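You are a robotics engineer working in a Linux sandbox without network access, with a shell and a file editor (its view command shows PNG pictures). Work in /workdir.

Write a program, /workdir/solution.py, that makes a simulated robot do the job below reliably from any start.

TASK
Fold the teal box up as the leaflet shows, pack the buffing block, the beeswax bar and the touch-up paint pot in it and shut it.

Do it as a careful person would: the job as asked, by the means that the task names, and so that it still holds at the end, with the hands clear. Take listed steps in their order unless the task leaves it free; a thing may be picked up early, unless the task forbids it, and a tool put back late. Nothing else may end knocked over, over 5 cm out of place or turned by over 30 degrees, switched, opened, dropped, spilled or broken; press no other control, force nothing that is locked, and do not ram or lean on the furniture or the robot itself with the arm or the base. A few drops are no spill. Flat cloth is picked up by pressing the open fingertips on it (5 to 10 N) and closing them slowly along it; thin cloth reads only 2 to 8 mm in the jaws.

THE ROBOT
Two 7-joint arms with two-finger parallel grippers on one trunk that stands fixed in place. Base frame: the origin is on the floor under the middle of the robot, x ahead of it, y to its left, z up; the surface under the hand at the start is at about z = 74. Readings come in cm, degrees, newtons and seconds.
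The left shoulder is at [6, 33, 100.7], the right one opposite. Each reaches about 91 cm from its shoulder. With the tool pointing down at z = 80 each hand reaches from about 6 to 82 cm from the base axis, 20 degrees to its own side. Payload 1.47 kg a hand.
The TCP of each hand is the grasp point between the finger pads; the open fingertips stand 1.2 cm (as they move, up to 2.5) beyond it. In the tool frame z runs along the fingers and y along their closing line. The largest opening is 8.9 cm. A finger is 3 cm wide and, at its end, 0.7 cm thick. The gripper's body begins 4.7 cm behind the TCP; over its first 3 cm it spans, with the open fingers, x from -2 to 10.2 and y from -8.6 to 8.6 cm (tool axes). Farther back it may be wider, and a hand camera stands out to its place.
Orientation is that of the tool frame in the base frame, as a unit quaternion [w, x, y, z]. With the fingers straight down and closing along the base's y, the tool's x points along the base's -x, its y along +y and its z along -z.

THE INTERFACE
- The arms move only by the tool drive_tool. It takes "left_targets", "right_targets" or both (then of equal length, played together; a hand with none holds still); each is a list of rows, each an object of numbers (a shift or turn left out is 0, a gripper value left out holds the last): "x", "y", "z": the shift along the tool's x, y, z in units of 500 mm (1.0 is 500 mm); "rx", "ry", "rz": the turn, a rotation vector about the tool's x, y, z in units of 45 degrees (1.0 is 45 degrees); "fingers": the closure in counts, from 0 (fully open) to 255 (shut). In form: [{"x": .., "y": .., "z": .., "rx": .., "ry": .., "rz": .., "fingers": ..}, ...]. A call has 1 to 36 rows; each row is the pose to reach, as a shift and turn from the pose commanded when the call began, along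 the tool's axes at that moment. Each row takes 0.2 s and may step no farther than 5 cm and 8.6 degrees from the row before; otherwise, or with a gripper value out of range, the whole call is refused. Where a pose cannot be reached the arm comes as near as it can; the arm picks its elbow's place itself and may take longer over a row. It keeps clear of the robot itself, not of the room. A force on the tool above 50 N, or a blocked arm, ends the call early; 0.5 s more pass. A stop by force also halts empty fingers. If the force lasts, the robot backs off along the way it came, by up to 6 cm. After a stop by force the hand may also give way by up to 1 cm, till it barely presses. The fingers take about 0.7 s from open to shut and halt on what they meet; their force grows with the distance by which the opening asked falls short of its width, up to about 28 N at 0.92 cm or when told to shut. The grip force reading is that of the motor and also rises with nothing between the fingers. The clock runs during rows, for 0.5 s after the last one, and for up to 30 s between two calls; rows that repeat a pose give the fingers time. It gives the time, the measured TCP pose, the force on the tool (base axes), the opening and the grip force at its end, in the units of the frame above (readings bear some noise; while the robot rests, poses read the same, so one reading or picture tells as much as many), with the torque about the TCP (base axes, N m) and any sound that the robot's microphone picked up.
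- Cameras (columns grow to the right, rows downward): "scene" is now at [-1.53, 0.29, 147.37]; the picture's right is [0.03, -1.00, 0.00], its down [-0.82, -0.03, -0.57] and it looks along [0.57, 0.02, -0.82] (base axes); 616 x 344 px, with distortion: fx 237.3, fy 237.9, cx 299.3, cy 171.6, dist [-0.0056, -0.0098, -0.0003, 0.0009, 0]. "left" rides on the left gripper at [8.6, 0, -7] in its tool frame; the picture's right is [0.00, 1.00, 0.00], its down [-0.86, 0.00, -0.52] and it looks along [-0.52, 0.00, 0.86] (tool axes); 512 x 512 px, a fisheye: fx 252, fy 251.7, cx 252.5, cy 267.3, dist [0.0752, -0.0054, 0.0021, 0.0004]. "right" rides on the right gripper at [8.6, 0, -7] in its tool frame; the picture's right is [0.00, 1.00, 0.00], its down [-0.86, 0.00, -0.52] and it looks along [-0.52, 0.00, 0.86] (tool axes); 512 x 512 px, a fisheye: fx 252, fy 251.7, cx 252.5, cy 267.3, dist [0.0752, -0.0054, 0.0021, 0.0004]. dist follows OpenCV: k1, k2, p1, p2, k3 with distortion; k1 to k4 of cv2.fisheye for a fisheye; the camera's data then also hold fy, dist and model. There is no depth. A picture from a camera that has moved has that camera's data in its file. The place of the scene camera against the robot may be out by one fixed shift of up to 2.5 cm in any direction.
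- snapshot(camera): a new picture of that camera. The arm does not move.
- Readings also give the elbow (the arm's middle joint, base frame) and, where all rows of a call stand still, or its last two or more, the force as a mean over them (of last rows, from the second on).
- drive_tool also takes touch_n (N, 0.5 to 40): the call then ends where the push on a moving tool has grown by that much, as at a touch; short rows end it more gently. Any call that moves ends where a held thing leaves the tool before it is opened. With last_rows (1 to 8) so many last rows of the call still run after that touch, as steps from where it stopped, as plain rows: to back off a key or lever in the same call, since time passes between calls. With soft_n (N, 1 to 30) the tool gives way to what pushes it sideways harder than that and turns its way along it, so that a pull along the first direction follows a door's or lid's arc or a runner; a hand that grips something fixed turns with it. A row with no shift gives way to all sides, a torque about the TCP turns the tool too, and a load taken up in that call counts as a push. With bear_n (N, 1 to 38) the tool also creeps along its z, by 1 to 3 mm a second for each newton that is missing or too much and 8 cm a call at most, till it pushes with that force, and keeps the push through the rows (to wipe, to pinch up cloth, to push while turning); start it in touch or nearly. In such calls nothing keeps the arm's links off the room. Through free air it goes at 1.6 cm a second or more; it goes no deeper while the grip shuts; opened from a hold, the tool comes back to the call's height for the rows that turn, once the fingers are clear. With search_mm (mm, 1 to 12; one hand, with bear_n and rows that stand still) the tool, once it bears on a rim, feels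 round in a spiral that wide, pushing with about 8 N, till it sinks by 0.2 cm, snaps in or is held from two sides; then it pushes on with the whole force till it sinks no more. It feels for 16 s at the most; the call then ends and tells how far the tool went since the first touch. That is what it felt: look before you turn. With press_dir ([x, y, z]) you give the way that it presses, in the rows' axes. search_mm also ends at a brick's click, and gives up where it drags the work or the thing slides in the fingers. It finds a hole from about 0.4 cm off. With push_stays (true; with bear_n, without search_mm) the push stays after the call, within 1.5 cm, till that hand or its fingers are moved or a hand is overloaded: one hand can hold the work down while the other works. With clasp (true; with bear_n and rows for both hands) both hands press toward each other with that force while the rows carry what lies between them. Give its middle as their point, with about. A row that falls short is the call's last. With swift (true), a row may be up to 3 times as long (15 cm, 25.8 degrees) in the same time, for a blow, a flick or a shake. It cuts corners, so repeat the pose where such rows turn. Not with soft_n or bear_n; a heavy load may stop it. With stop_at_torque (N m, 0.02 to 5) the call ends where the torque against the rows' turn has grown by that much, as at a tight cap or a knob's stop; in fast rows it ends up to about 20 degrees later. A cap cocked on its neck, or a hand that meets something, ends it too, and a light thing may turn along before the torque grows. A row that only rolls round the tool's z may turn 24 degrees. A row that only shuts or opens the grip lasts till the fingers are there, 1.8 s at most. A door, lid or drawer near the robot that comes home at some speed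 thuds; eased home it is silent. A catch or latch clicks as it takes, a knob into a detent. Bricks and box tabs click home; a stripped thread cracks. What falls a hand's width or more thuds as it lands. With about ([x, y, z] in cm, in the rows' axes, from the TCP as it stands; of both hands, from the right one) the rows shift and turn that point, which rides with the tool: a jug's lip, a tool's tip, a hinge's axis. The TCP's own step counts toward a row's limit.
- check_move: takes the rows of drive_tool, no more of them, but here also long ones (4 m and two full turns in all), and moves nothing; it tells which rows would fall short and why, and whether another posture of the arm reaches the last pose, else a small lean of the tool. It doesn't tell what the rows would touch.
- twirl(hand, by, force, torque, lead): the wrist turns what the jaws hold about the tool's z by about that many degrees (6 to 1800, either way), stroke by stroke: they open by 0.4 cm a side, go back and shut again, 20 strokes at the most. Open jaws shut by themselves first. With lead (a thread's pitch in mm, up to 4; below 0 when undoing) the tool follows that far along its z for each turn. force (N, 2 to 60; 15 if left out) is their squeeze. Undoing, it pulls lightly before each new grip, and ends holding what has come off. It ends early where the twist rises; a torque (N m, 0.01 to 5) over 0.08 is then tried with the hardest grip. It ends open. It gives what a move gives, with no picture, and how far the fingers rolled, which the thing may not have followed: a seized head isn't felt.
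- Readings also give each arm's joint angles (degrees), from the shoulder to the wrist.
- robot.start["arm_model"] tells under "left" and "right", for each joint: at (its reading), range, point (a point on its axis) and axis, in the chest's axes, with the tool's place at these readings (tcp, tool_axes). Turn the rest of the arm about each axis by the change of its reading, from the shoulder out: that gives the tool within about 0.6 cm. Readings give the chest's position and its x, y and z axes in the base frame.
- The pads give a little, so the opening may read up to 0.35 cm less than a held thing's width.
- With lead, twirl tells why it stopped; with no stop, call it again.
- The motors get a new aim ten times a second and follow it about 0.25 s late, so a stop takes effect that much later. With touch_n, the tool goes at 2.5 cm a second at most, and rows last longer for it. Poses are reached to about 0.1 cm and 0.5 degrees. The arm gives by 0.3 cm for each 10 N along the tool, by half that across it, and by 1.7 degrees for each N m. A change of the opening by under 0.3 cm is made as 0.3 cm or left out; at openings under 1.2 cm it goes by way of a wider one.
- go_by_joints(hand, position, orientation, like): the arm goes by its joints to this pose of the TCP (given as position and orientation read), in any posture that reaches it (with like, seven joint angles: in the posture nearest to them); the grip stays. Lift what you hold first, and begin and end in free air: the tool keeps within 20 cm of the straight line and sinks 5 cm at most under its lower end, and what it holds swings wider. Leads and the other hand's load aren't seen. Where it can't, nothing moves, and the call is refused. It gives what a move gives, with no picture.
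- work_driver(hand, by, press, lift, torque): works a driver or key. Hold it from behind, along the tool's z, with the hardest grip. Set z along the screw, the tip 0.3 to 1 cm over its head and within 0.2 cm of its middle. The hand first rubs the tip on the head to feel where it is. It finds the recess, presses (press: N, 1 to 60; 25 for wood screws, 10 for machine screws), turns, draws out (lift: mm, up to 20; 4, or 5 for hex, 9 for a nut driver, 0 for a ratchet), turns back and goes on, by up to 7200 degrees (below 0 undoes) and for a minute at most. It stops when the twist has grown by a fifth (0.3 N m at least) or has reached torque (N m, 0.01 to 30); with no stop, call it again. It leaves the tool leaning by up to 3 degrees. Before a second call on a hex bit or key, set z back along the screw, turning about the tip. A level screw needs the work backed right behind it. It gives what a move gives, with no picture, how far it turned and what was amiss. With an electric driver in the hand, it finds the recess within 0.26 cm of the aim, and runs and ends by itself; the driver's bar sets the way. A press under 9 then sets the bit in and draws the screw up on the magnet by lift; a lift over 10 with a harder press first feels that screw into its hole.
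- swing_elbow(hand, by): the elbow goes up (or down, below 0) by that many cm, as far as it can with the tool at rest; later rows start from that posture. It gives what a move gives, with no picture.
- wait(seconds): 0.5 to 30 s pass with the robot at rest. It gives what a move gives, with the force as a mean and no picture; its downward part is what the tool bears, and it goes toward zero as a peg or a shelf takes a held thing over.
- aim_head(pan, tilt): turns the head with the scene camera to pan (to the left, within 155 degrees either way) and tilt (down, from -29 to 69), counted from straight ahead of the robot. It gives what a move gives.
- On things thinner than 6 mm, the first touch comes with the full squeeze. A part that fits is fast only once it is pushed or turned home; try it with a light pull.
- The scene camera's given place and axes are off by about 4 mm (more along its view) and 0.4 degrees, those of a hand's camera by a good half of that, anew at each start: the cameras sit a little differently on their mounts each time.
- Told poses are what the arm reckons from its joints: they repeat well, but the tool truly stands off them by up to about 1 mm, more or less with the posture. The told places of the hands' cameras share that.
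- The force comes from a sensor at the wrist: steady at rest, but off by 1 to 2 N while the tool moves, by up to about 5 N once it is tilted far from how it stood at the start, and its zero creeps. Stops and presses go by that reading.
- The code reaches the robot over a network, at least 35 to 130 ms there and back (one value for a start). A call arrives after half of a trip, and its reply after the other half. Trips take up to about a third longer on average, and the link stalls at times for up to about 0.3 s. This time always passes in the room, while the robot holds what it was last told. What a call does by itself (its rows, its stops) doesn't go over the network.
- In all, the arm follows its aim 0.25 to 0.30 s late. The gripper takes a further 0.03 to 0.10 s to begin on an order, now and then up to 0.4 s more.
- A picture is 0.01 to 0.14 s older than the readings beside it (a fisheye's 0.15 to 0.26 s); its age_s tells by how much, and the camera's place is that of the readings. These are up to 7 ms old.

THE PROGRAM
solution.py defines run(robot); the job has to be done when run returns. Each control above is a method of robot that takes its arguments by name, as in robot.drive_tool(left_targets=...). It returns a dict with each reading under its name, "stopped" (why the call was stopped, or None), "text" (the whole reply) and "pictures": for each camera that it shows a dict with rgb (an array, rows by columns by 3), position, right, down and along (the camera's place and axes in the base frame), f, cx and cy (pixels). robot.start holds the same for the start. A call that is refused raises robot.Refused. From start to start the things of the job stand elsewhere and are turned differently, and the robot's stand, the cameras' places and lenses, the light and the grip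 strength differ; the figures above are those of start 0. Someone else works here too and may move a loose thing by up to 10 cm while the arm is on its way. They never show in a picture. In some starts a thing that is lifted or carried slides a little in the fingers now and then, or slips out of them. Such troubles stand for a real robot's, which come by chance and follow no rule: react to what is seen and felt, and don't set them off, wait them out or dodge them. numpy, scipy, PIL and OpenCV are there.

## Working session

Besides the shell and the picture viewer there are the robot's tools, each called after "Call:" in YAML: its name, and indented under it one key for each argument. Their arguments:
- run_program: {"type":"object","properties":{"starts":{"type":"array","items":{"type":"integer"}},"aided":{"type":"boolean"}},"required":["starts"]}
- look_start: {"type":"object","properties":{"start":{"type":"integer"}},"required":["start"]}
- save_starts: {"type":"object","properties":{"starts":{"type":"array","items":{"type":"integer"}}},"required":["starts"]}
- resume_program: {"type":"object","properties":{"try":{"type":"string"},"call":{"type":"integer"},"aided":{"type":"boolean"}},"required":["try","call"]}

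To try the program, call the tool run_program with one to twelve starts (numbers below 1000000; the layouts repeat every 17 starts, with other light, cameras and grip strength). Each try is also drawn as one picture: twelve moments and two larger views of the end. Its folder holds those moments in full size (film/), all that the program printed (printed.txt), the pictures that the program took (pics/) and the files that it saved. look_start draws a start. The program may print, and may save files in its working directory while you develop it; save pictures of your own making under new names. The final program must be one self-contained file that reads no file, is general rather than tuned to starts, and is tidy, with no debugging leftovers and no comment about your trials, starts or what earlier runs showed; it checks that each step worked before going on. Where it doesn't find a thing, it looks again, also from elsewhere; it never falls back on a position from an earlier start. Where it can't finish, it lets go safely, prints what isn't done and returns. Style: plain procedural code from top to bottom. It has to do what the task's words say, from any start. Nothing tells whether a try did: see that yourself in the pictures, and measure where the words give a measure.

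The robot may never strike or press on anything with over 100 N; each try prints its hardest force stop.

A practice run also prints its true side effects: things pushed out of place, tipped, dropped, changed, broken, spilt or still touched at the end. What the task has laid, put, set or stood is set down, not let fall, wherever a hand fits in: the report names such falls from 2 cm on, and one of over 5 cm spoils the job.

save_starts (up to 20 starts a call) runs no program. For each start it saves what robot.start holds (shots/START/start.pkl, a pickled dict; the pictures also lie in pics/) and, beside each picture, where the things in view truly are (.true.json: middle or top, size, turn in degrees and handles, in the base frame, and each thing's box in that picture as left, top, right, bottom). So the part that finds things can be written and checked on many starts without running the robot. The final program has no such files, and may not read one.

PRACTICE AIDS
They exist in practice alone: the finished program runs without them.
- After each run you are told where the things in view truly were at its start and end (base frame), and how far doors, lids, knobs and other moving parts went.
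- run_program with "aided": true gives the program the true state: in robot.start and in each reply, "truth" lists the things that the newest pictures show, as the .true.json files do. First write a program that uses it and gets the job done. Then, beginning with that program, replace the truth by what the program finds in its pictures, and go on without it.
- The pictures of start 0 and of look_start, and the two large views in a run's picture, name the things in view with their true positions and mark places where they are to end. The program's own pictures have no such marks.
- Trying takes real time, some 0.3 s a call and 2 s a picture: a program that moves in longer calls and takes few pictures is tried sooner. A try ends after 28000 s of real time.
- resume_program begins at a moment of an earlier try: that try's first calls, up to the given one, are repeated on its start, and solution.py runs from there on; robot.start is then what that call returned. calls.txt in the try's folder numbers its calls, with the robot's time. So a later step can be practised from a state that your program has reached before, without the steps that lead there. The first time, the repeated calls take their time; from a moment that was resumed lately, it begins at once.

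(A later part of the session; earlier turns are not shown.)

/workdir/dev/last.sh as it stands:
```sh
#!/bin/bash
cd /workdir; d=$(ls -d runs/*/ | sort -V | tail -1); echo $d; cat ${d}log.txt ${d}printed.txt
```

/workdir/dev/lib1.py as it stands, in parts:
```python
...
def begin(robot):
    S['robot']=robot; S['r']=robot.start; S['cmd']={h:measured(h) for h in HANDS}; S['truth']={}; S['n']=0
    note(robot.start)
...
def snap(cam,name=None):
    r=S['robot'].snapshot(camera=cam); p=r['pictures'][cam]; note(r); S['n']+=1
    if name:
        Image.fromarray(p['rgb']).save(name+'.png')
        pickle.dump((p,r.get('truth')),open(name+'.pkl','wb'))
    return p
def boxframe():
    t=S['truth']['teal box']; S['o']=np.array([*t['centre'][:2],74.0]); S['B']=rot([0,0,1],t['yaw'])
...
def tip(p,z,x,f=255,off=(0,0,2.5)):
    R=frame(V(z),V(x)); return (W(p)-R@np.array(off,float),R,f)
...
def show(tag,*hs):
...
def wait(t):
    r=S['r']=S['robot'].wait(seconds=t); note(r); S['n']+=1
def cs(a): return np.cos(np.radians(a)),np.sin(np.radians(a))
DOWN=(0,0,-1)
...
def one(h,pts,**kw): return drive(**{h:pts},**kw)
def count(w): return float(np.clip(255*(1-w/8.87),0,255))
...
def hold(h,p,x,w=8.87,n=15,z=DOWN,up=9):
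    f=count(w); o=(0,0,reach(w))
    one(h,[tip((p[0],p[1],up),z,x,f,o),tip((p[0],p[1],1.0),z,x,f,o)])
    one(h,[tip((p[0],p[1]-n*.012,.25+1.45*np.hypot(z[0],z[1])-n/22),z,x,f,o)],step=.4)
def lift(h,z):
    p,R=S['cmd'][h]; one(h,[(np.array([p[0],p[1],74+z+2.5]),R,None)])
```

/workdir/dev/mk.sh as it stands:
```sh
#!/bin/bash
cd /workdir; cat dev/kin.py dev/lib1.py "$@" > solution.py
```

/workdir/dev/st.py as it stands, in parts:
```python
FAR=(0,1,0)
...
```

```bash
cd /workdir; sed -n 114,122p runs/033_start10/calls.txt; cat > dev/e.py <<'E'
def run(robot):
    begin(robot); boxframe(); show('start')
    Y=20.3
    for s in (1,-1):
        boxframe()
        w,hd=('right','left') if s>0 else ('left','right'); cam=(s,0,0)
        def Q(x,z): return tip((s*(x+1.45),Y,z),DOWN,cam)
        def face(a,r=2.8): return Q(8.2+r*cs(a)[0]+.15*cs(a)[1],.1+r*cs(a)[1]-.15*cs(a)[0])
        one(w,[Q(14,9)])
        hold(hd,(-s*4.5,Y-1),(-s,0,0),n=20)
        one(w,[Q(13,.7),Q(12,.7)])
        one(w,[Q(8.2+3.9*cs(a)[0],4*cs(a)[1]-1.4) for a in (35,45,60,75)]+[face(a) for a in (90,105,120,135,150,160,170,180)],step=.7); show('wing',w,hd)
        for x,z in ((4.8,0),(4.3,-.1),(4,-.3),(4,-.6))[:4 if s>0 else 2]:
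            one(w,[Q(x,z)]*2,step=.5); show(f'wing {x} {z}',w)
        one(w,[face(a) for a in (165,150,135,120,105,90)]+[Q(11,3.2),Q(12,8)],step=1.5); show('wing')
        snap(w,'w'+w); lift(hd,10); one(hd,[tip((-s*15,Y,10),DOWN,(-s,0,0))])
    snap('scene'); show('end')
E
dev/mk.sh dev/st.py dev/e.py
```

```text
114 277.0 s drive_tool
115 279.6 s drive_tool
116 280.4 s drive_tool
117 282.2 s drive_tool
118 283.8 s drive_tool
119 285.3 s drive_tool
120 288.4 s drive_tool
121 289.4 s drive_tool
122 290.4 s drive_tool
```

Call:
resume_program:
  try: "runs/033_start10"
  call: 115
  aided: true

```text
start 10: the program ran to its end; ended at 320 s after 25 calls; force stops 0; side effects: none; picture: runs/034_start10/film.png
truly, at the start (base frame, cm): teal box middle [42.3, 11.4, 74.1], turned -94.0 degrees; buffing block middle [59.4, -12.2, 75.9], turned 97.0 degrees; teal box inside top [42.5, 11.4, 74.3], turned -94.0 degrees; beeswax bar middle [51.5, -13.9, 75.9], turned 108.0 degrees; touch-up paint pot middle [43.7, -15.5, 76.1], turned 102.0 degrees; teal box left back ear middle [52.8, 21.8, 74.1], turned to 0.0 degrees (shut 90.0, open 0.0); teal box left side middle [43.1, 22.4, 74.1], turned to 0.0 degrees (shut 90.0, open 0.0); teal box back wall middle [52.1, 10.7, 74.1], turned to -0.0 degrees (shut 90.0, open 0.0); teal box left lid wing middle [62.4, 20.1, 74.1], turned to 0.0 degrees (shut 90.0, open 0.0); teal box left front ear middle [33.1, 23.1, 74.1], turned to -0.0 degrees (shut 90.0, open 0.0); teal box lid middle [61.4, 10.1, 74.1], turned to 0.0 degrees (shut 90.0, open 0.0); teal box front wall middle [32.5, 12.1, 74.1], turned to -0.0 degrees (shut 90.0, open 0.0); small goods board middle [51.5, -13.9, 74.4], turned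 102.0 degrees; teal box wall top middle [29.8, 12.2, 74.1], turned to -0.0 degrees (shut 90.0, open 0.0); teal box right back ear middle [51.3, -0.3, 74.1], turned to 0.0 degrees (shut 90.0, open 0.0); teal box right side middle [41.6, 0.4, 74.1], turned to 0.0 degrees (shut 90.0, open 0.0)
truly, at the end (base frame, cm): teal box middle [40.2, 17.1, 74.2], turned -88.0 degrees; buffing block middle [59.4, -12.2, 75.9], turned 97.0 degrees; teal box inside top [40.4, 17.1, 74.3], turned -88.0 degrees; beeswax bar middle [51.5, -13.9, 75.9], turned 108.0 degrees; touch-up paint pot middle [43.7, -15.5, 76.1], turned 102.0 degrees; teal box left lid wing middle [59.4, 25.7, 76.0], turned to 97.4 degrees (shut 90.0, open 0.0); teal box right lid wing middle [59.9, 9.8, 75.9], turned to 100.4 degrees (shut 90.0, open 0.0); teal box left back ear middle [47.7, 23.4, 76.6], turned to 75.9 degrees (shut 90.0, open 0.0); teal box lid middle [59.3, 17.7, 74.1], turned to 0.0 degrees (shut 90.0, open 0.0); teal box right back ear middle [48.0, 11.3, 76.6], turned to 77.7 degrees (shut 90.0, open 0.0); teal box lid flap middle [68.2, 18.0, 74.2], turned to 0.2 degrees (shut 90.0, open 0.0); teal box back wall middle [50.0, 17.4, 74.2], turned to -0.0 degrees (shut 90.0, open 0.0); teal box left side middle [39.9, 25.8, 76.6], turned to 88.9 degrees (shut 90.0, open 0.0); small goods board middle [51.5, -13.9, 74.4], turned 102.0 degrees; teal box right side middle [40.5, 8.4, 76.6], turned to 89.1 degrees (shut 90.0, open 0.0); care kit box leaflet middle [87.2, 1.1, 87.3], turned -88.0 degrees
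truly, parts that move: teal box left back ear turns from 90 (shut) to 0 (open) degrees: 0 at the start, 0 to 76 on the way, 75.9 at the end; teal box left side turns from 90 (shut) to 0 (open) degrees: 0 at the start, 0 to 88.9 on the way, 88.9 at the end; teal box back wall turns from 90 (shut) to 0 (open) degrees: -0 at the start, -0.1 to -0 on the way, -0 at the end; teal box left lid wing turns from 90 (shut) to 0 (open) degrees: 0 at the start, 0 to 172 on the way, 97.4 at the end; teal box left front ear turns from 90 (shut) to 0 (open) degrees: -0 at the start, -0 to -0 on the way, -0 at the end; teal box lid turns from 90 (shut) to 0 (open) degrees: 0 at the start, -0.7 to 0.1 on the way, 0 at the end; teal box front wall turns from 90 (shut) to 0 (open) degrees: -0 at the start, -0 to -0 on the way, -0 at the end; teal box wall top turns from 90 (shut) to 0 (open) degrees: -0 at the start, -0 to 85.3 on the way, 85.2 at the end
```

```bash
cd /workdir; dev/last.sh
```

```text
runs/034_start10/
  0 start     LS=89 RS=89 LB=76 RB=78 LW=23 RW=40 box=0.0,0.0,0.2,-88,t0
  5 wing      IW=94 RW=172 r:(6.81,20.36,0.61) F=(1,-1,3) l:(-4.51,19.28,-1.06) F=(-2,-5,17) o=8.91
  6 wing 4.8 0 r:(6.39,20.51,0.66) F=(6,-3,7)
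  7 wing 4.3 -0.1 WT=85 r:(6.08,20.71,0.66) F=(11,-3,9)
  8 wing 4 -0.3 r:(5.91,20.79,0.66) F=(15,-6,13)
  9 wing 4 -0.6 r:(5.90,20.80,0.65) F=(15,-7,16)
 10 wing      RW=100
 18 wing      LW=172 l:(-6.83,20.33,0.58) F=(-1,-2,6) r:(4.51,19.24,-1.04) F=(3,-2,11) o=8.91
 19 wing 4.8 0 l:(-6.75,20.38,0.59) F=(-7,-4,11)
 20 wing 4.3 -0.1 l:(-6.38,20.57,0.65) F=(-9,-3,12)
 21 wing      LW=97
 25 end      
```

```bash
cd /workdir
tail -1 runs/034_start10/calls.txt; cat > dev/e.py <<'E'
def run(robot):
    begin(robot); boxframe(); show('start')
    def P(y,z,t=0): return tip((0,y+1.45,z),(0,-cs(t)[1],-cs(t)[0]),FAR)
    one('right',[tip((15,25,12),DOWN,(1,0,0)),P(32,12)])
    def H(z,dy=0): return tip((0,17+dy,z),(0,cs(20)[1],-cs(20)[0]),(-1,0,0))
    one('left',[H(11),H(1.2)]); one('left',[H(.5-35/22,.3)],step=.4); show('hold','left')
    one('right',[P(31,2),P(31,.5),P(31,-.15),P(31,-.15)])
    for y in (29.5,29,28.5):
        one('right',[P(y,-.15)],step=.2); show(f'bite {y}','right','left')
    def arc(r,a): return P(26.05+r*cs(a)[0],r*cs(a)[1])
    for r,a in ((2.1,5),(1.8,15),(1.8,25),(2.0,35),(2.5,45),(3.1,60),(3.3,75)):
        one('right',[arc(r,a)],step=.3); show(f'lift {a}','right','left')
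    one('right',[P(27,4.5),P(30,4.7),P(31,8)],step=1); show('rest')
    snap('right','r1')
    lift('left',10)
E
dev/mk.sh dev/st.py dev/e.py
```

```text
140 319.8 s snapshot
```

Call:
resume_program:
  try: "runs/034_start10"
  call: 140
  aided: true

```text
start 10: the program crashed; ended at 329 s after 6 calls; force stops 0; side effects: care box lid is still touched; picture: runs/035_start10/film.png
truly, at the start (base frame, cm): teal box middle [42.3, 11.4, 74.1], turned -94.0 degrees; buffing block middle [59.4, -12.2, 75.9], turned 97.0 degrees; teal box inside top [42.5, 11.4, 74.3], turned -94.0 degrees; beeswax bar middle [51.5, -13.9, 75.9], turned 108.0 degrees; touch-up paint pot middle [43.7, -15.5, 76.1], turned 102.0 degrees; teal box left back ear middle [52.8, 21.8, 74.1], turned to 0.0 degrees (shut 90.0, open 0.0); teal box left side middle [43.1, 22.4, 74.1], turned to 0.0 degrees (shut 90.0, open 0.0); teal box back wall middle [52.1, 10.7, 74.1], turned to -0.0 degrees (shut 90.0, open 0.0); teal box left lid wing middle [62.4, 20.1, 74.1], turned to 0.0 degrees (shut 90.0, open 0.0); teal box left front ear middle [33.1, 23.1, 74.1], turned to -0.0 degrees (shut 90.0, open 0.0); teal box lid middle [61.4, 10.1, 74.1], turned to 0.0 degrees (shut 90.0, open 0.0); teal box front wall middle [32.5, 12.1, 74.1], turned to -0.0 degrees (shut 90.0, open 0.0); small goods board middle [51.5, -13.9, 74.4], turned 102.0 degrees; teal box wall top middle [29.8, 12.2, 74.1], turned to -0.0 degrees (shut 90.0, open 0.0); teal box right back ear middle [51.3, -0.3, 74.1], turned to 0.0 degrees (shut 90.0, open 0.0); teal box right side middle [41.6, 0.4, 74.1], turned to 0.0 degrees (shut 90.0, open 0.0)
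truly, at the end (base frame, cm): teal box middle [40.6, 17.0, 74.1], turned -88.0 degrees; buffing block middle [59.4, -12.2, 75.9], turned 97.0 degrees; teal box inside top [40.8, 17.0, 74.3], turned -88.0 degrees; beeswax bar middle [51.5, -13.9, 75.9], turned 108.0 degrees; touch-up paint pot middle [43.7, -15.5, 76.1], turned 102.0 degrees; teal box lid middle [59.7, 17.6, 74.1], turned to 0.1 degrees (shut 90.0, open 0.0); teal box back wall middle [50.4, 17.3, 74.1], turned to -0.1 degrees (shut 90.0, open 0.0); teal box left lid wing middle [59.8, 25.5, 75.9], turned to 97.4 degrees (shut 90.0, open 0.0); teal box right lid wing middle [60.3, 9.7, 75.9], turned to 100.4 degrees (shut 90.0, open 0.0); teal box left back ear middle [48.1, 23.3, 76.6], turned to 75.9 degrees (shut 90.0, open 0.0); teal box right back ear middle [48.4, 11.2, 76.6], turned to 77.7 degrees (shut 90.0, open 0.0); teal box lid flap middle [68.6, 17.8, 74.2], turned to 0.2 degrees (shut 90.0, open 0.0); teal box left side middle [40.3, 25.7, 76.6], turned to 88.9 degrees (shut 90.0, open 0.0); teal box right side middle [40.9, 8.3, 76.6], turned to 89.1 degrees (shut 90.0, open 0.0); care kit box leaflet middle [87.2, 1.1, 87.3], turned -88.0 degrees; teal box inner wall middle [33.9, 16.8, 76.6], turned to 93.9 degrees (shut 90.0, open 0.0)
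truly, parts that move: teal box left back ear turns from 90 (shut) to 0 (open) degrees: 0 at the start, 0 to 75.9 on the way, 75.9 at the end; teal box left side turns from 90 (shut) to 0 (open) degrees: 0 at the start, 0 to 88.9 on the way, 88.9 at the end; teal box back wall turns from 90 (shut) to 0 (open) degrees: -0 at the start, -0.1 to -0 on the way, -0.1 at the end; teal box left lid wing turns from 90 (shut) to 0 (open) degrees: 0 at the start, 0 to 172 on the way, 97.4 at the end; teal box left front ear turns from 90 (shut) to 0 (open) degrees: -0 at the start, -0 to -0 on the way, -0 at the end; teal box lid turns from 90 (shut) to 0 (open) degrees: 0 at the start, 0 to 0.1 on the way, 0.1 at the end; teal box front wall turns from 90 (shut) to 0 (open) degrees: -0 at the start, -0 to 89.4 on the way, 89.4 at the end; teal box wall top turns from 90 (shut) to 0 (open) degrees: -0 at the start, -0 to 85.3 on the way, 85.2 at the end
Traceback (most recent call last):
  File "solution.py", line 250, in run
    one('right',[P(y,-.15)],step=.2); show(f'bite {y}','right','left')
    ~~~^^^^^^^^^^^^^^^^^^^^^^^^^^^^^
  File "solution.py", line 157, in one
    def one(h,pts,**kw): return drive(**{h:pts},**kw)
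                                ~~~~~^^^^^^^^^^^^^^^^
  File "solution.py", line 86, in drive
    r=S['r']=S['robot'].drive_tool(**args,**kw); note(r); S['n']+=1
             ~~~~~~~~~~~~~~~~~~~~~^^^^^^^^^^^^^
Refused: row 1 steps farther than a row can; nothing moved
```

```bash
cd /workdir; dev/last.sh
```

```text
runs/035_start10/
  0 start     LS=89 RS=89 LB=76 RB=78 LW=97 RW=100 box=0.0,0.0,0.2,-88,t0
   ! 1 right hand out of reach, approached as far as the arm can: row 4 (row 4: the arm is stretched; short by 1.0 cm and 5.0 degrees)
  3 hold      IW=94 box=0.1,0.4,0.1,-88,t0 l:(0.19,17.51,0.23) F=(-3,-9,24)
   ! 4 right hand out of reach, approached as far as the arm can: row 1 (row 1: the arm is stretched; short by 1.5 cm and 6.0 degrees)
   ! 5 right hand out of reach, approached as far as the arm can: row 4 (row 4: the arm is stretched; short by 0.4 cm and 1.0 degrees)
Traceback (most recent call last):
  File "solution.py", line 250, in run
    one('right',[P(y,-.15)],step=.2); show(f'bite {y}','right','left')
    ~~~^^^^^^^^^^^^^^^^^^^^^^^^^^^^^
  File "solution.py", line 157, in one
    def one(h,pts,**kw): return drive(**{h:pts},**kw)
                                ~~~~~^^^^^^^^^^^^^^^^
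  File "solution.py", line 86, in drive
    r=S['r']=S['robot'].drive_tool(**args,**kw); note(r); S['n']+=1
             ~~~~~~~~~~~~~~~~~~~~~^^^^^^^^^^^^^
Refused: row 1 steps farther than a row can; nothing moved
```

```bash
cd /workdir
cat > dev/e.py <<'E'
def run(robot):
    begin(robot); boxframe(); show('start')
    def P(y,z,t=0): return tip((0,y+1.45,z),(0,-cs(t)[1],-cs(t)[0]),FAR)
    one('right',[tip((15,12,12),DOWN,(1,0,0))])
    one('left',[tip((-15,25,12),DOWN,(-1,0,0)),P(32,12)])
    def H(z,dy=0): return tip((0,17+dy,z),(0,cs(20)[1],-cs(20)[0]),(1,0,0))
    one('right',[H(11),H(1.2)]); one('right',[H(-1.6,0)],step=.4); show('hold','right')
    boxframe()
    one('left',[P(31,2),P(31,.5),P(31,-.15),P(31,-.15)])
    for y in (29.5,29,28.5):
        one('left',[P(y,-.15)],step=.2); show(f'bite {y}','left','right')
    def arc(r,a): return P(26.05+r*cs(a)[0],r*cs(a)[1])
    for r,a in ((2.1,5),(1.8,15),(1.8,25),(2.0,35),(2.5,45),(3.1,60),(3.3,75)):
        one('left',[arc(r,a)],step=.3); show(f'lift {a}','left','right')
    one('left',[P(27,4.5),P(30,4.7),P(31,8)],step=1); show('rest')
    snap('left','r1')
    lift('right',10)
E
dev/mk.sh dev/st.py dev/e.py
```

```text
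(no output)
```

Call:
resume_program:
  try: "runs/034_start10"
  call: 140
  aided: true

```text
start 10: the program ran to its end; ended at 348 s after 18 calls; force stops 0; side effects: none; picture: runs/036_start10/film.png
truly, at the start (base frame, cm): teal box middle [42.3, 11.4, 74.1], turned -94.0 degrees; buffing block middle [59.4, -12.2, 75.9], turned 97.0 degrees; teal box inside top [42.5, 11.4, 74.3], turned -94.0 degrees; beeswax bar middle [51.5, -13.9, 75.9], turned 108.0 degrees; touch-up paint pot middle [43.7, -15.5, 76.1], turned 102.0 degrees; teal box left back ear middle [52.8, 21.8, 74.1], turned to 0.0 degrees (shut 90.0, open 0.0); teal box left side middle [43.1, 22.4, 74.1], turned to 0.0 degrees (shut 90.0, open 0.0); teal box back wall middle [52.1, 10.7, 74.1], turned to -0.0 degrees (shut 90.0, open 0.0); teal box left lid wing middle [62.4, 20.1, 74.1], turned to 0.0 degrees (shut 90.0, open 0.0); teal box left front ear middle [33.1, 23.1, 74.1], turned to -0.0 degrees (shut 90.0, open 0.0); teal box lid middle [61.4, 10.1, 74.1], turned to 0.0 degrees (shut 90.0, open 0.0); teal box front wall middle [32.5, 12.1, 74.1], turned to -0.0 degrees (shut 90.0, open 0.0); small goods board middle [51.5, -13.9, 74.4], turned 102.0 degrees; teal box wall top middle [29.8, 12.2, 74.1], turned to -0.0 degrees (shut 90.0, open 0.0); teal box right back ear middle [51.3, -0.3, 74.1], turned to 0.0 degrees (shut 90.0, open 0.0); teal box right side middle [41.6, 0.4, 74.1], turned to 0.0 degrees (shut 90.0, open 0.0)
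truly, at the end (base frame, cm): teal box middle [40.0, 17.4, 74.2], turned -88.0 degrees; buffing block middle [59.4, -12.2, 75.9], turned 97.0 degrees; teal box inside top [40.2, 17.4, 74.3], turned -88.0 degrees; beeswax bar middle [51.5, -13.9, 75.9], turned 108.0 degrees; touch-up paint pot middle [43.7, -15.5, 76.1], turned 102.0 degrees; teal box lid flap middle [67.8, 18.3, 75.1], turned to 28.9 degrees (shut 90.0, open 0.0); teal box lid middle [59.2, 18.1, 74.1], turned to 0.0 degrees (shut 90.0, open 0.0); teal box right lid wing middle [59.7, 10.2, 75.9], turned to 100.4 degrees (shut 90.0, open 0.0); teal box left lid wing middle [59.2, 26.0, 76.0], turned to 97.4 degrees (shut 90.0, open 0.0); teal box back wall middle [49.9, 17.7, 74.2], turned to -0.0 degrees (shut 90.0, open 0.0); teal box right back ear middle [47.9, 11.6, 76.6], turned to 77.7 degrees (shut 90.0, open 0.0); teal box left back ear middle [47.6, 23.7, 76.6], turned to 75.9 degrees (shut 90.0, open 0.0); teal box right side middle [40.3, 8.7, 76.6], turned to 89.1 degrees (shut 90.0, open 0.0); teal box left side middle [39.8, 26.1, 76.6], turned to 88.9 degrees (shut 90.0, open 0.0); care kit box leaflet middle [87.6, 1.1, 87.3], turned -89.0 degrees; teal box wall top middle [32.9, 17.2, 79.0], turned to 85.2 degrees (shut 90.0, open 0.0)
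truly, parts that move: teal box left back ear turns from 90 (shut) to 0 (open) degrees: 0 at the start, 0 to 75.9 on the way, 75.9 at the end; teal box left side turns from 90 (shut) to 0 (open) degrees: 0 at the start, 0 to 88.9 on the way, 88.9 at the end; teal box back wall turns from 90 (shut) to 0 (open) degrees: -0 at the start, -0.1 to -0 on the way, -0 at the end; teal box left lid wing turns from 90 (shut) to 0 (open) degrees: 0 at the start, 0 to 97.4 on the way, 97.4 at the end; teal box left front ear turns from 90 (shut) to 0 (open) degrees: -0 at the start, -0 to -0 on the way, -0 at the end; teal box lid turns from 90 (shut) to 0 (open) degrees: 0 at the start, 0 to 0.1 on the way, 0 at the end; teal box front wall turns from 90 (shut) to 0 (open) degrees: -0 at the start, -0 to -0 on the way, -0 at the end; teal box wall top turns from 90 (shut) to 0 (open) degrees: -0 at the start, -0 to 85.2 on the way, 85.2 at the end
```

```bash
cd /workdir; dev/last.sh
```

```text
runs/036_start10/
  0 start     LS=89 RS=89 LB=76 RB=78 LW=97 RW=100 box=0.0,0.0,0.2,-88,t0
  4 hold      WT=85 IW=94 r:(-0.27,17.23,0.21) F=(5,-7,22)
  6 bite 29.5 FL=3 l:(-0.05,31.51,0.17) F=(2,11,-0) r:(-0.10,17.03,0.21) F=(5,-7,22)
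  7 bite 29   FL=6 box=-0.1,-0.1,0.2,-88,t0 l:(-0.20,31.34,0.38) F=(0,16,-0) r:(-0.24,16.89,0.21) F=(5,-9,23)
  8 bite 28.5 FL=9 l:(-0.35,31.12,0.58) F=(-0,20,0) r:(-0.34,16.67,0.21) F=(5,-12,24)
  9 lift 5    FL=16 box=-0.2,-0.4,0.2,-88,t0 l:(-0.39,30.88,1.06) F=(-0,23,2) r:(-0.42,16.57,0.19) F=(5,-13,24)
 10 lift 15   FL=24 l:(-0.41,30.70,1.61) F=(-1,22,5) r:(-0.43,16.58,0.19) F=(5,-13,24)
 11 lift 25   FL=31 l:(-0.40,30.50,2.02) F=(-2,20,7) r:(-0.43,16.58,0.19) F=(4,-13,24)
 12 lift 35   FL=35 l:(-0.40,30.35,2.27) F=(-1,18,8) r:(-0.43,16.58,0.19) F=(4,-13,24)
 13 lift 45   FL=42 l:(-0.39,30.09,2.61) F=(-2,11,6) r:(-0.43,16.59,0.19) F=(4,-12,24)
 14 lift 60   FL=53 l:(-0.41,29.58,3.13) F=(-2,7,4) r:(-0.43,16.60,0.19) F=(4,-12,24)
 15 lift 75   FL=64 l:(-0.28,28.77,3.65) F=(-1,5,5) r:(-0.44,16.60,0.19) F=(3,-12,24)
 16 rest      FL=29
```

```bash
cd /workdir
cat > dev/e.py <<'E'
def run(robot):
    begin(robot); boxframe(); show('start')
    one('left',[tip((-10,28,12),DOWN,FAR),tip((-18,22,12),DOWN,(-1,0,0))])
    def G(z,w,y=-7.05,f=None): return tip((0,y,z),DOWN,(1,0,0),count(w) if f is None else f,(0,0,2.5))
    one('right',[G(12,5,10),G(9,5),G(2,5),G(2,5,f=255),G(2,5,f=255),G(2,5,f=255)]); show('grip','right')
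    one('right',[G(2.1,5,-13,255)],step=1); one('right',[G(2,5,-13)]*3+[G(9,5,-13)]); snap('scene'); show('moved','right'); boxframe()
    def H(z,y=15): return tip((0,y,z),(0,cs(25)[1],-cs(25)[0]),(1,0,0))
    one('right',[H(12,0),H(12),H(1.2)]); one('right',[H(-.8)],step=.4); show('hold','right')
    def Q(y,z): return tip((0,y+1.45,z),(0,-cs(10)[1],-cs(10)[0]),FAR)
    def face(a,r=2.8): return Q(26.05+r*cs(a)[0]+.15*cs(a)[1],.1+r*cs(a)[1]-.15*cs(a)[0])
    one('left',[tip((-10,28,12),DOWN,FAR),Q(31,9),Q(31,.7),Q(29.8,.7)])
    one('left',[Q(26.05+3.9*cs(a)[0],4*cs(a)[1]-1.4) for a in (35,45,60,75)]+[face(a) for a in (90,105,120,135)],step=.7); show('flap','left','right')
    for a in (150,160,170,180):
        one('left',[face(a)],step=.7); show(f'flap {a}','left')
    one('left',[Q(22.8,0)]*2,step=.7); show(f'flap','left')
    one('left',[face(a) for a in (165,150,135,120,105,90)]+[Q(28,3.2),Q(28,9)],step=1.5); show('flap')
    snap('left','r1')
    lift('right',10)
E
dev/mk.sh dev/st.py dev/e.py; tail -1 runs/036_start10/calls.txt
```

```text
158 347.9 s drive_tool
```

Call:
resume_program:
  try: "runs/036_start10"
  call: 158
  aided: true

```text
start 10: the program ran to its end; ended at 381 s after 17 calls; force stops 0; side effects: none; picture: runs/037_start10/film.png
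truly, at the start (base frame, cm): teal box middle [42.3, 11.4, 74.1], turned -94.0 degrees; buffing block middle [59.4, -12.2, 75.9], turned 97.0 degrees; teal box inside top [42.5, 11.4, 74.3], turned -94.0 degrees; beeswax bar middle [51.5, -13.9, 75.9], turned 108.0 degrees; touch-up paint pot middle [43.7, -15.5, 76.1], turned 102.0 degrees; teal box left back ear middle [52.8, 21.8, 74.1], turned to 0.0 degrees (shut 90.0, open 0.0); teal box left side middle [43.1, 22.4, 74.1], turned to 0.0 degrees (shut 90.0, open 0.0); teal box back wall middle [52.1, 10.7, 74.1], turned to -0.0 degrees (shut 90.0, open 0.0); teal box left lid wing middle [62.4, 20.1, 74.1], turned to 0.0 degrees (shut 90.0, open 0.0); teal box left front ear middle [33.1, 23.1, 74.1], turned to -0.0 degrees (shut 90.0, open 0.0); teal box lid middle [61.4, 10.1, 74.1], turned to 0.0 degrees (shut 90.0, open 0.0); teal box front wall middle [32.5, 12.1, 74.1], turned to -0.0 degrees (shut 90.0, open 0.0); small goods board middle [51.5, -13.9, 74.4], turned 102.0 degrees; teal box wall top middle [29.8, 12.2, 74.1], turned to -0.0 degrees (shut 90.0, open 0.0); teal box right back ear middle [51.3, -0.3, 74.1], turned to 0.0 degrees (shut 90.0, open 0.0); teal box right side middle [41.6, 0.4, 74.1], turned to 0.0 degrees (shut 90.0, open 0.0)
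truly, at the end (base frame, cm): teal box middle [34.1, 17.2, 74.2], turned -88.0 degrees; buffing block middle [59.4, -12.2, 75.9], turned 97.0 degrees; teal box inside top [34.2, 17.2, 74.3], turned -88.0 degrees; beeswax bar middle [51.5, -13.9, 75.9], turned 108.0 degrees; touch-up paint pot middle [43.7, -15.5, 76.1], turned 102.0 degrees; teal box lid flap middle [60.0, 18.0, 76.1], turned to 92.1 degrees (shut 90.0, open 0.0); teal box back wall middle [43.9, 17.5, 74.2], turned to -0.0 degrees (shut 90.0, open 0.0); teal box left back ear middle [41.6, 23.5, 76.6], turned to 75.8 degrees (shut 90.0, open 0.0); teal box right back ear middle [41.9, 11.4, 76.6], turned to 77.6 degrees (shut 90.0, open 0.0); teal box lid middle [53.2, 17.8, 74.2], turned to -0.0 degrees (shut 90.0, open 0.0); teal box left lid wing middle [53.3, 25.8, 76.0], turned to 97.3 degrees (shut 90.0, open 0.0); teal box right lid wing middle [53.7, 10.0, 75.9], turned to 100.4 degrees (shut 90.0, open 0.0); teal box left side middle [33.8, 25.9, 76.6], turned to 88.9 degrees (shut 90.0, open 0.0); teal box right side middle [34.3, 8.6, 76.6], turned to 89.1 degrees (shut 90.0, open 0.0); teal box wall top middle [27.0, 17.0, 79.0], turned to 84.8 degrees (shut 90.0, open 0.0); teal box inner wall middle [27.4, 17.0, 76.6], turned to 94.3 degrees (shut 90.0, open 0.0)
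truly, parts that move: teal box left back ear turns from 90 (shut) to 0 (open) degrees: 0 at the start, 0 to 75.9 on the way, 75.8 at the end; teal box left side turns from 90 (shut) to 0 (open) degrees: 0 at the start, 0 to 89 on the way, 88.9 at the end; teal box back wall turns from 90 (shut) to 0 (open) degrees: -0 at the start, -0.1 to -0 on the way, -0 at the end; teal box left lid wing turns from 90 (shut) to 0 (open) degrees: 0 at the start, 0 to 97.4 on the way, 97.3 at the end; teal box left front ear turns from 90 (shut) to 0 (open) degrees: -0 at the start, -0 to -0 on the way, -0 at the end; teal box lid turns from 90 (shut) to 0 (open) degrees: 0 at the start, 0 to 0.1 on the way, -0 at the end; teal box front wall turns from 90 (shut) to 0 (open) degrees: -0 at the start, -0 to 89.6 on the way, 89.4 at the end; teal box wall top turns from 90 (shut) to 0 (open) degrees: -0 at the start, -0 to 85.7 on the way, 84.8 at the end
```

```bash
cd /workdir; dev/last.sh
```

```text
runs/037_start10/
  0 start     LS=89 RS=89 LB=76 RB=78 WT=85 LW=97 RW=100 FL=29 box=0.0,0.0,0.2,-88,t0
  2 grip      FW=90 IW=95 r:(-0.15,-7.12,2.05) F=(-1,-0,0) o=0.97
  5 moved     box=-0.0,-6.0,0.2,-88,t0 r:(-0.14,-13.12,9.07) F=(-1,-0,0) o=4.97
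  7 hold      r:(-0.20,15.11,0.28) F=(3,-5,15)
  9 flap      FL=128 l:(0.00,25.86,2.34) F=(0,3,1) r:(-0.23,15.14,0.28) F=(3,-3,14)
 10 flap 150  FL=141 l:(-0.00,25.33,1.84) F=(-0,1,4)
 11 flap 160  FL=150 l:(0.03,25.04,1.46) F=(-0,1,4)
 12 flap 170  FL=162 l:(0.03,24.80,0.90) F=(-1,-0,4)
 13 flap 180  FL=170 l:(0.05,24.74,0.47) F=(0,-0,3)
 14 flap      l:(0.05,24.72,0.44) F=(1,4,6)
 15 flap      FL=92
```

```bash
cd /workdir
cat > dev/e.py <<'E'
def run(robot):
    begin(robot); boxframe(); show('start')
    def G(z,w,y=-7.05,f=None): return tip((3,y,z),(-cs(25)[1],0,-cs(25)[0]),(1,0,0),count(w) if f is None else f,(0,0,2.5))
    one('right',[G(12,5,10),G(9,5),G(2,5),G(2,5,f=255),G(2,5,f=255),G(2,5,f=255),G(1.8,5,f=255)]); show('grip','right')
    def Q(y,z): return tip((-2,y+1.45,z),DOWN,FAR)
    one('left',[Q(28,9),Q(27.5,1),Q(27.5,-.1),Q(27.5,-.1)])
    one('left',[Q(25.8,-.1)],step=.2); show('bite','left','right')
    def arc(r,a,low=0): return Q(7.4+r*cs(a)[0],r*cs(a)[1]-low)
    for r,a,low in ((18.3,3,0),(18.3,8,0),(18.3,15,0),(18.4,25,.3),(18.5,40,1),(18.6,60,2),(18.6,75,2.5),(18.6,90,3),(18.6,100,3),(18.6,108,3)):
        one('left',[arc(r,a,low)],step=.7); show(f'lift {a}','left','right')
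    wait(3)
    one('left',[arc(18.6,a,2.5) for a in (90,75,60,45)]+[Q(24,12)],step=1.5); show('rest')
    snap('scene','s1'); snap('left','l1')
E
dev/mk.sh dev/st.py dev/e.py; tail -1 runs/037_start10/calls.txt
```

```text
175 381.1 s drive_tool
```

Call:
resume_program:
  try: "runs/037_start10"
  call: 175
  aided: true

```text
start 10: the program ran to its end; ended at 416 s after 17 calls; force stops 0; side effects: care box front is still touched; care box inner is still touched; picture: runs/038_start10/film.png
truly, at the start (base frame, cm): teal box middle [42.3, 11.4, 74.1], turned -94.0 degrees; buffing block middle [59.4, -12.2, 75.9], turned 97.0 degrees; teal box inside top [42.5, 11.4, 74.3], turned -94.0 degrees; beeswax bar middle [51.5, -13.9, 75.9], turned 108.0 degrees; touch-up paint pot middle [43.7, -15.5, 76.1], turned 102.0 degrees; teal box left back ear middle [52.8, 21.8, 74.1], turned to 0.0 degrees (shut 90.0, open 0.0); teal box left side middle [43.1, 22.4, 74.1], turned to 0.0 degrees (shut 90.0, open 0.0); teal box back wall middle [52.1, 10.7, 74.1], turned to -0.0 degrees (shut 90.0, open 0.0); teal box left lid wing middle [62.4, 20.1, 74.1], turned to 0.0 degrees (shut 90.0, open 0.0); teal box left front ear middle [33.1, 23.1, 74.1], turned to -0.0 degrees (shut 90.0, open 0.0); teal box lid middle [61.4, 10.1, 74.1], turned to 0.0 degrees (shut 90.0, open 0.0); teal box front wall middle [32.5, 12.1, 74.1], turned to -0.0 degrees (shut 90.0, open 0.0); small goods board middle [51.5, -13.9, 74.4], turned 102.0 degrees; teal box wall top middle [29.8, 12.2, 74.1], turned to -0.0 degrees (shut 90.0, open 0.0); teal box right back ear middle [51.3, -0.3, 74.1], turned to 0.0 degrees (shut 90.0, open 0.0); teal box right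 side middle [41.6, 0.4, 74.1], turned to 0.0 degrees (shut 90.0, open 0.0)
truly, at the end (base frame, cm): teal box middle [34.2, 17.3, 74.2], turned -88.0 degrees; buffing block middle [59.4, -12.2, 75.9], turned 97.0 degrees; beeswax bar middle [51.5, -13.9, 75.9], turned 108.0 degrees; touch-up paint pot middle [43.7, -15.5, 76.1], turned 102.0 degrees; teal box right front ear middle [27.3, 11.3, 76.6], turned to 89.6 degrees (shut 90.0, open 0.0); teal box wall top middle [27.1, 17.0, 79.0], turned to 85.2 degrees (shut 90.0, open 0.0); teal box inner wall middle [27.4, 17.0, 76.6], turned to 95.4 degrees (shut 90.0, open 0.0); teal box front wall middle [26.8, 17.0, 76.6], turned to 89.8 degrees (shut 90.0, open 0.0); teal box lid flap middle [58.5, 18.3, 80.8], turned to 91.8 degrees (shut 90.0, open 0.0); teal box right side middle [34.5, 8.6, 76.6], turned to 89.1 degrees (shut 90.0, open 0.0); teal box lid middle [52.8, 18.1, 76.6], turned to 21.2 degrees (shut 90.0, open 0.0); teal box left lid wing middle [52.2, 26.0, 78.4], turned to 97.3 degrees (shut 90.0, open 0.0); teal box left side middle [33.8, 26.0, 76.6], turned to 89.0 degrees (shut 90.0, open 0.0); teal box right back ear middle [42.1, 11.6, 76.6], turned to 77.6 degrees (shut 90.0, open 0.0); teal box right lid wing middle [52.8, 10.2, 78.4], turned to 100.3 degrees (shut 90.0, open 0.0); teal box back wall middle [44.0, 17.7, 74.2], turned to -0.6 degrees (shut 90.0, open 0.0)
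truly, parts that move: teal box left back ear turns from 90 (shut) to 0 (open) degrees: 0 at the start, 0 to 75.9 on the way, 75.8 at the end; teal box left side turns from 90 (shut) to 0 (open) degrees: 0 at the start, 0 to 89 on the way, 89 at the end; teal box back wall turns from 90 (shut) to 0 (open) degrees: -0 at the start, -0.6 to 14 on the way, -0.6 at the end; teal box left lid wing turns from 90 (shut) to 0 (open) degrees: 0 at the start, 0 to 97.4 on the way, 97.3 at the end; teal box left front ear turns from 90 (shut) to 0 (open) degrees: -0 at the start, -0 to -0 on the way, -0 at the end; teal box lid turns from 90 (shut) to 0 (open) degrees: 0 at the start, 0 to 57.2 on the way, 21.2 at the end; teal box front wall turns from 90 (shut) to 0 (open) degrees: -0 at the start, -0 to 90 on the way, 89.8 at the end; teal box wall top turns from 90 (shut) to 0 (open) degrees: -0 at the start, -0 to 85.7 on the way, 85.2 at the end
```

```bash
cd /workdir; dev/last.sh
```

```text
runs/038_start10/
  0 start     LS=89 RS=89 LB=76 RB=78 FW=89 WT=85 LW=97 RW=100 FL=92 box=0.0,0.0,0.2,-88,t0
  1 grip      r:(2.95,-6.98,2.01) F=(-0,-0,3) o=0.97
  3 bite      l:(-2.05,27.56,0.04) F=(-0,3,0) r:(2.91,-7.10,2.01) F=(0,-2,5) o=0.97
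  4 lift 3    BW=2 LID=2 l:(-2.02,27.44,1.16) F=(-0,4,0) r:(2.93,-7.14,2.00) F=(1,-3,6) o=0.97
  5 lift 8    BW=5 LID=5 l:(-2.03,27.21,2.65) F=(-0,4,0) r:(2.93,-7.18,2.00) F=(1,-3,7) o=0.97
  6 lift 15   BW=9 LID=9 l:(-2.05,26.70,4.81) F=(-0,3,0) r:(2.93,-7.20,2.00) F=(1,-3,6) o=0.97
  7 lift 25   BW=14 LID=14 l:(-2.00,25.66,7.53) F=(-0,3,0) r:(2.92,-7.19,1.99) F=(1,-3,6) o=0.97
  8 lift 40   LID=31 box=-0.1,-0.2,0.2,-87,t0 l:(-2.00,23.11,10.95) F=(0,2,1) r:(2.92,-7.20,2.00) F=(-1,-2,4) o=0.97
  9 lift 60   BW=12 LID=57 l:(-1.95,18.19,14.08) F=(0,1,0) r:(2.90,-7.14,2.00) F=(1,-3,6) o=0.97
 10 lift 75   BW=-1 LID=21 box=-0.1,0.0,0.2,-88,t0 l:(-1.98,13.64,15.46) F=(0,-1,0) r:(2.90,-7.06,2.00) F=(-1,-1,5) o=0.97
 11 lift 90   l:(-1.97,8.92,15.60) F=(0,-1,-0) r:(2.90,-7.03,2.00) F=(-1,-1,5) o=0.97
 12 lift 100  l:(-1.95,5.65,15.31) F=(0,-0,0) r:(2.90,-7.01,2.00) F=(-1,-0,5) o=0.97
 13 lift 108  l:(-1.89,3.13,14.70) F=(0,-0,0) r:(2.90,-7.00,2.00) F=(0,-1,5) o=0.97
 15 rest     
```

```bash
cd /workdir
cat > dev/e.py <<'E'
def run(robot):
    begin(robot); boxframe(); show('start')
    def G(z,w,y=-7.05,f=None): return tip((3,y,z),(-cs(25)[1],cs(0)[1],-cs(25)[0]),(1,0,0),count(w) if f is None else f,(0,0,2.5))
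    one('right',[G(12,5,10),G(9,5),G(2,5),G(2,5,f=255),G(2,5,f=255),G(2,5,f=255),G(1.8,5,f=255)]); show('grip','right')
    w='left'; cam=(-1,0,0); e=1
    one(w,[tip((-8,20,12),DOWN,FAR),tip((-8,15,12),DOWN,cam)])
    for s in (-1,1):
        u=np.array([0,0,1.]); n=np.array([-s,0,0.]); Y=np.array([0,1.,0])
        def P(b,r=3.6,up=1.2,gap=0):
            cb,sb=cs(b); d=1.45*abs(cb)+.7*abs(sb)+.15+gap
            return tip(np.array([s*8.65,e*7.07,.15])+u*up+n*(r*sb-d*cb)+Y*e*(r*cb+d*sb),(0,-.2,-1),cam)
        one(w,[P(65,up=8),P(65)])
        one(w,[P(b) for b in (80,95,110,125,140,155,170,180)]+[P(180,gap=-.5)]*3,step=1); show('ear max',w)
        one(w,[P(b) for b in np.arange(180,60,-15)]+[P(65,up=8)],step=2); show('ear')
    def Q(y,z): return tip((-2,y+1.45,z),DOWN,FAR)
    one('left',[Q(28,9),Q(27.5,1),Q(27.5,-.1),Q(27.5,-.1)])
    one('left',[Q(25.8,-.1)],step=.2); show('bite','left','right')
    def arc(r,a,low=0): return Q(7.4+r*cs(a)[0],r*cs(a)[1]-low)
    for r,a,low in ((18.3,3,0),(18.3,15,0),(18.4,25,.3),(18.5,40,1),(18.6,60,2),(18.6,75,2.5),(18.6,90,3),(18.6,100,3),(18.6,108,3)):
        one('left',[arc(r,a,low)],step=.7); show(f'lift {a}','left','right')
    wait(3)
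    one('left',[arc(18.6,a,2.5) for a in (90,75,60,45)]+[Q(24,12)],step=1.5); show('rest')
    snap('scene','s1'); snap('left','l1')
E
dev/mk.sh dev/st.py dev/e.py; tail -1 runs/037_start10/calls.txt
```

```text
175 381.1 s drive_tool
```

Call:
resume_program:
  try: "runs/037_start10"
  call: 175
  aided: true

```text
start 10: the program ran to its end; ended at 437 s after 23 calls; force stops 0; side effects: care box front is still touched; care box inner is still touched; picture: runs/039_start10/film.png
truly, at the start (base frame, cm): teal box middle [42.3, 11.4, 74.1], turned -94.0 degrees; buffing block middle [59.4, -12.2, 75.9], turned 97.0 degrees; teal box inside top [42.5, 11.4, 74.3], turned -94.0 degrees; beeswax bar middle [51.5, -13.9, 75.9], turned 108.0 degrees; touch-up paint pot middle [43.7, -15.5, 76.1], turned 102.0 degrees; teal box left back ear middle [52.8, 21.8, 74.1], turned to 0.0 degrees (shut 90.0, open 0.0); teal box left side middle [43.1, 22.4, 74.1], turned to 0.0 degrees (shut 90.0, open 0.0); teal box back wall middle [52.1, 10.7, 74.1], turned to -0.0 degrees (shut 90.0, open 0.0); teal box left lid wing middle [62.4, 20.1, 74.1], turned to 0.0 degrees (shut 90.0, open 0.0); teal box left front ear middle [33.1, 23.1, 74.1], turned to -0.0 degrees (shut 90.0, open 0.0); teal box lid middle [61.4, 10.1, 74.1], turned to 0.0 degrees (shut 90.0, open 0.0); teal box front wall middle [32.5, 12.1, 74.1], turned to -0.0 degrees (shut 90.0, open 0.0); small goods board middle [51.5, -13.9, 74.4], turned 102.0 degrees; teal box wall top middle [29.8, 12.2, 74.1], turned to -0.0 degrees (shut 90.0, open 0.0); teal box right back ear middle [51.3, -0.3, 74.1], turned to 0.0 degrees (shut 90.0, open 0.0); teal box right side middle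 [41.6, 0.4, 74.1], turned to 0.0 degrees (shut 90.0, open 0.0)
truly, at the end (base frame, cm): teal box middle [34.2, 17.4, 74.2], turned -88.0 degrees; buffing block middle [59.4, -12.2, 75.9], turned 97.0 degrees; beeswax bar middle [51.5, -13.9, 75.9], turned 108.0 degrees; touch-up paint pot middle [43.7, -15.5, 76.1], turned 102.0 degrees; teal box right front ear middle [27.3, 11.4, 76.6], turned to 89.6 degrees (shut 90.0, open 0.0); teal box wall top middle [27.1, 17.1, 79.0], turned to 85.2 degrees (shut 90.0, open 0.0); teal box inner wall middle [27.4, 17.1, 76.6], turned to 95.4 degrees (shut 90.0, open 0.0); teal box front wall middle [26.7, 17.1, 76.6], turned to 89.7 degrees (shut 90.0, open 0.0); teal box lid flap middle [58.5, 18.3, 80.9], turned to 91.8 degrees (shut 90.0, open 0.0); teal box right side middle [34.5, 8.7, 76.6], turned to 89.0 degrees (shut 90.0, open 0.0); teal box lid middle [52.8, 18.1, 76.6], turned to 21.6 degrees (shut 90.0, open 0.0); teal box left lid wing middle [52.2, 26.0, 78.4], turned to 97.3 degrees (shut 90.0, open 0.0); teal box right back ear middle [41.3, 11.6, 76.6], turned to 92.9 degrees (shut 90.0, open 0.0); teal box left side middle [33.8, 26.1, 76.6], turned to 89.0 degrees (shut 90.0, open 0.0); teal box right lid wing middle [52.7, 10.2, 78.4], turned to 100.3 degrees (shut 90.0, open 0.0); teal box left back ear middle [40.9, 23.6, 76.6], turned to 92.0 degrees (shut 90.0, open 0.0)
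truly, parts that move: teal box left back ear turns from 90 (shut) to 0 (open) degrees: 0 at the start, 0 to 172 on the way, 92 at the end; teal box left side turns from 90 (shut) to 0 (open) degrees: 0 at the start, 0 to 89 on the way, 89 at the end; teal box back wall turns from 90 (shut) to 0 (open) degrees: -0 at the start, -0.9 to 13.9 on the way, -0.7 at the end; teal box left lid wing turns from 90 (shut) to 0 (open) degrees: 0 at the start, 0 to 97.3 on the way, 97.3 at the end; teal box left front ear turns from 90 (shut) to 0 (open) degrees: -0 at the start, -0 to -0 on the way, -0 at the end; teal box lid turns from 90 (shut) to 0 (open) degrees: 0 at the start, 0 to 57.6 on the way, 21.6 at the end; teal box front wall turns from 90 (shut) to 0 (open) degrees: -0 at the start, -0 to 90 on the way, 89.7 at the end; teal box wall top turns from 90 (shut) to 0 (open) degrees: -0 at the start, -0 to 85.2 on the way, 85.2 at the end
```

```bash
cd /workdir; dev/last.sh
```

```text
runs/039_start10/
  0 start     LS=89 RS=89 LB=76 RB=78 FW=89 WT=85 LW=97 RW=100 FL=92 box=0.0,0.0,0.2,-88,t0
  1 grip      r:(2.89,-6.96,2.02) F=(0,-0,4) o=0.97
  4 ear max   LB=172 box=-0.7,0.0,0.2,-87,t0 l:(-7.24,3.43,1.36) F=(8,-2,1)
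  5 ear       LB=92 box=-0.3,0.1,0.2,-88,t0
  7 ear max   RB=172 box=0.5,0.3,0.2,-91,t0 l:(7.21,3.64,1.35) F=(-8,2,1)
  8 ear       RB=93 box=-0.2,0.1,0.2,-88,t0
 10 bite      l:(-2.07,27.51,0.04) F=(0,4,0) r:(2.89,-7.14,2.01) F=(1,-2,5) o=0.97
 11 lift 3    BW=2 LID=2 box=-0.2,-0.2,0.2,-88,t0 l:(-2.07,27.42,1.06) F=(-0,3,0) r:(2.89,-7.18,2.01) F=(1,-3,7) o=0.97
 12 lift 15   BW=9 LID=9 l:(-2.01,26.72,4.82) F=(-0,3,0) r:(2.88,-7.19,2.00) F=(1,-4,8) o=0.97
 13 lift 25   BW=14 LID=13 l:(-2.03,25.67,7.51) F=(-0,3,0) r:(2.87,-7.21,2.00) F=(1,-4,7) o=0.97
 14 lift 40   LID=32 l:(-1.97,23.08,10.96) F=(-0,2,1) r:(2.86,-7.20,2.00) F=(1,-3,5) o=0.97
 15 lift 60   BW=12 LID=58 l:(-1.98,18.20,14.10) F=(0,0,0) r:(2.86,-7.14,2.00) F=(0,-3,6) o=0.97
 16 lift 75   BW=-1 LID=22 l:(-1.97,13.66,15.43) F=(0,-0,0) r:(2.84,-7.08,1.98) F=(-1,-1,5) o=0.97
 17 lift 90   l:(-1.97,8.91,15.56) F=(0,-0,0) r:(2.84,-7.04,1.99) F=(-0,-1,4) o=0.97
 18 lift 100  l:(-1.90,5.67,15.35) F=(0,-0,0) r:(2.84,-7.03,1.99) F=(-2,-0,3) o=0.97
 19 lift 108  l:(-1.96,3.17,14.70) F=(0,-0,0) r:(2.84,-7.02,2.00) F=(-1,-1,5) o=0.97
 21 rest      box=-0.2,0.1,0.2,-88,t0
```

```bash
cd /workdir
cat > dev/e.py <<'E'
def run(robot):
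    begin(robot); boxframe(); show('start')
    def G(a,w,f=None,up=0):
        t=.6*a; c,s=cs(a); crease=np.array([-2,7.4+18.75*c,.15+18.75*s]); c,s=cs(t); u=np.array([0,-s,c])
        return tip(crease+u*(1.2+up),-u,(-1,0,0),count(w) if f is None else f)
    one('left',[G(0,4,up=9),G(0,4,up=5),G(0,4)]+[G(0,4,255)]*3); show('grip','left')
    for a in (10,25,40,55,70,80,90,94):
        one('left',[G(a,4,255)],step=1.5); show(f'lift {a}','left','right')
    wait(3)
    one('left',[G(a,4,255) for a in (80,70,60,50)],step=1.5); show('back','left')
    one('left',[G(50,4)]*3+[G(50,4,up=6)]); show('rest')
    snap('scene','s1'); snap('left','l1'); show('rest')
E
dev/mk.sh dev/st.py dev/e.py
```

```text
(no output)
```

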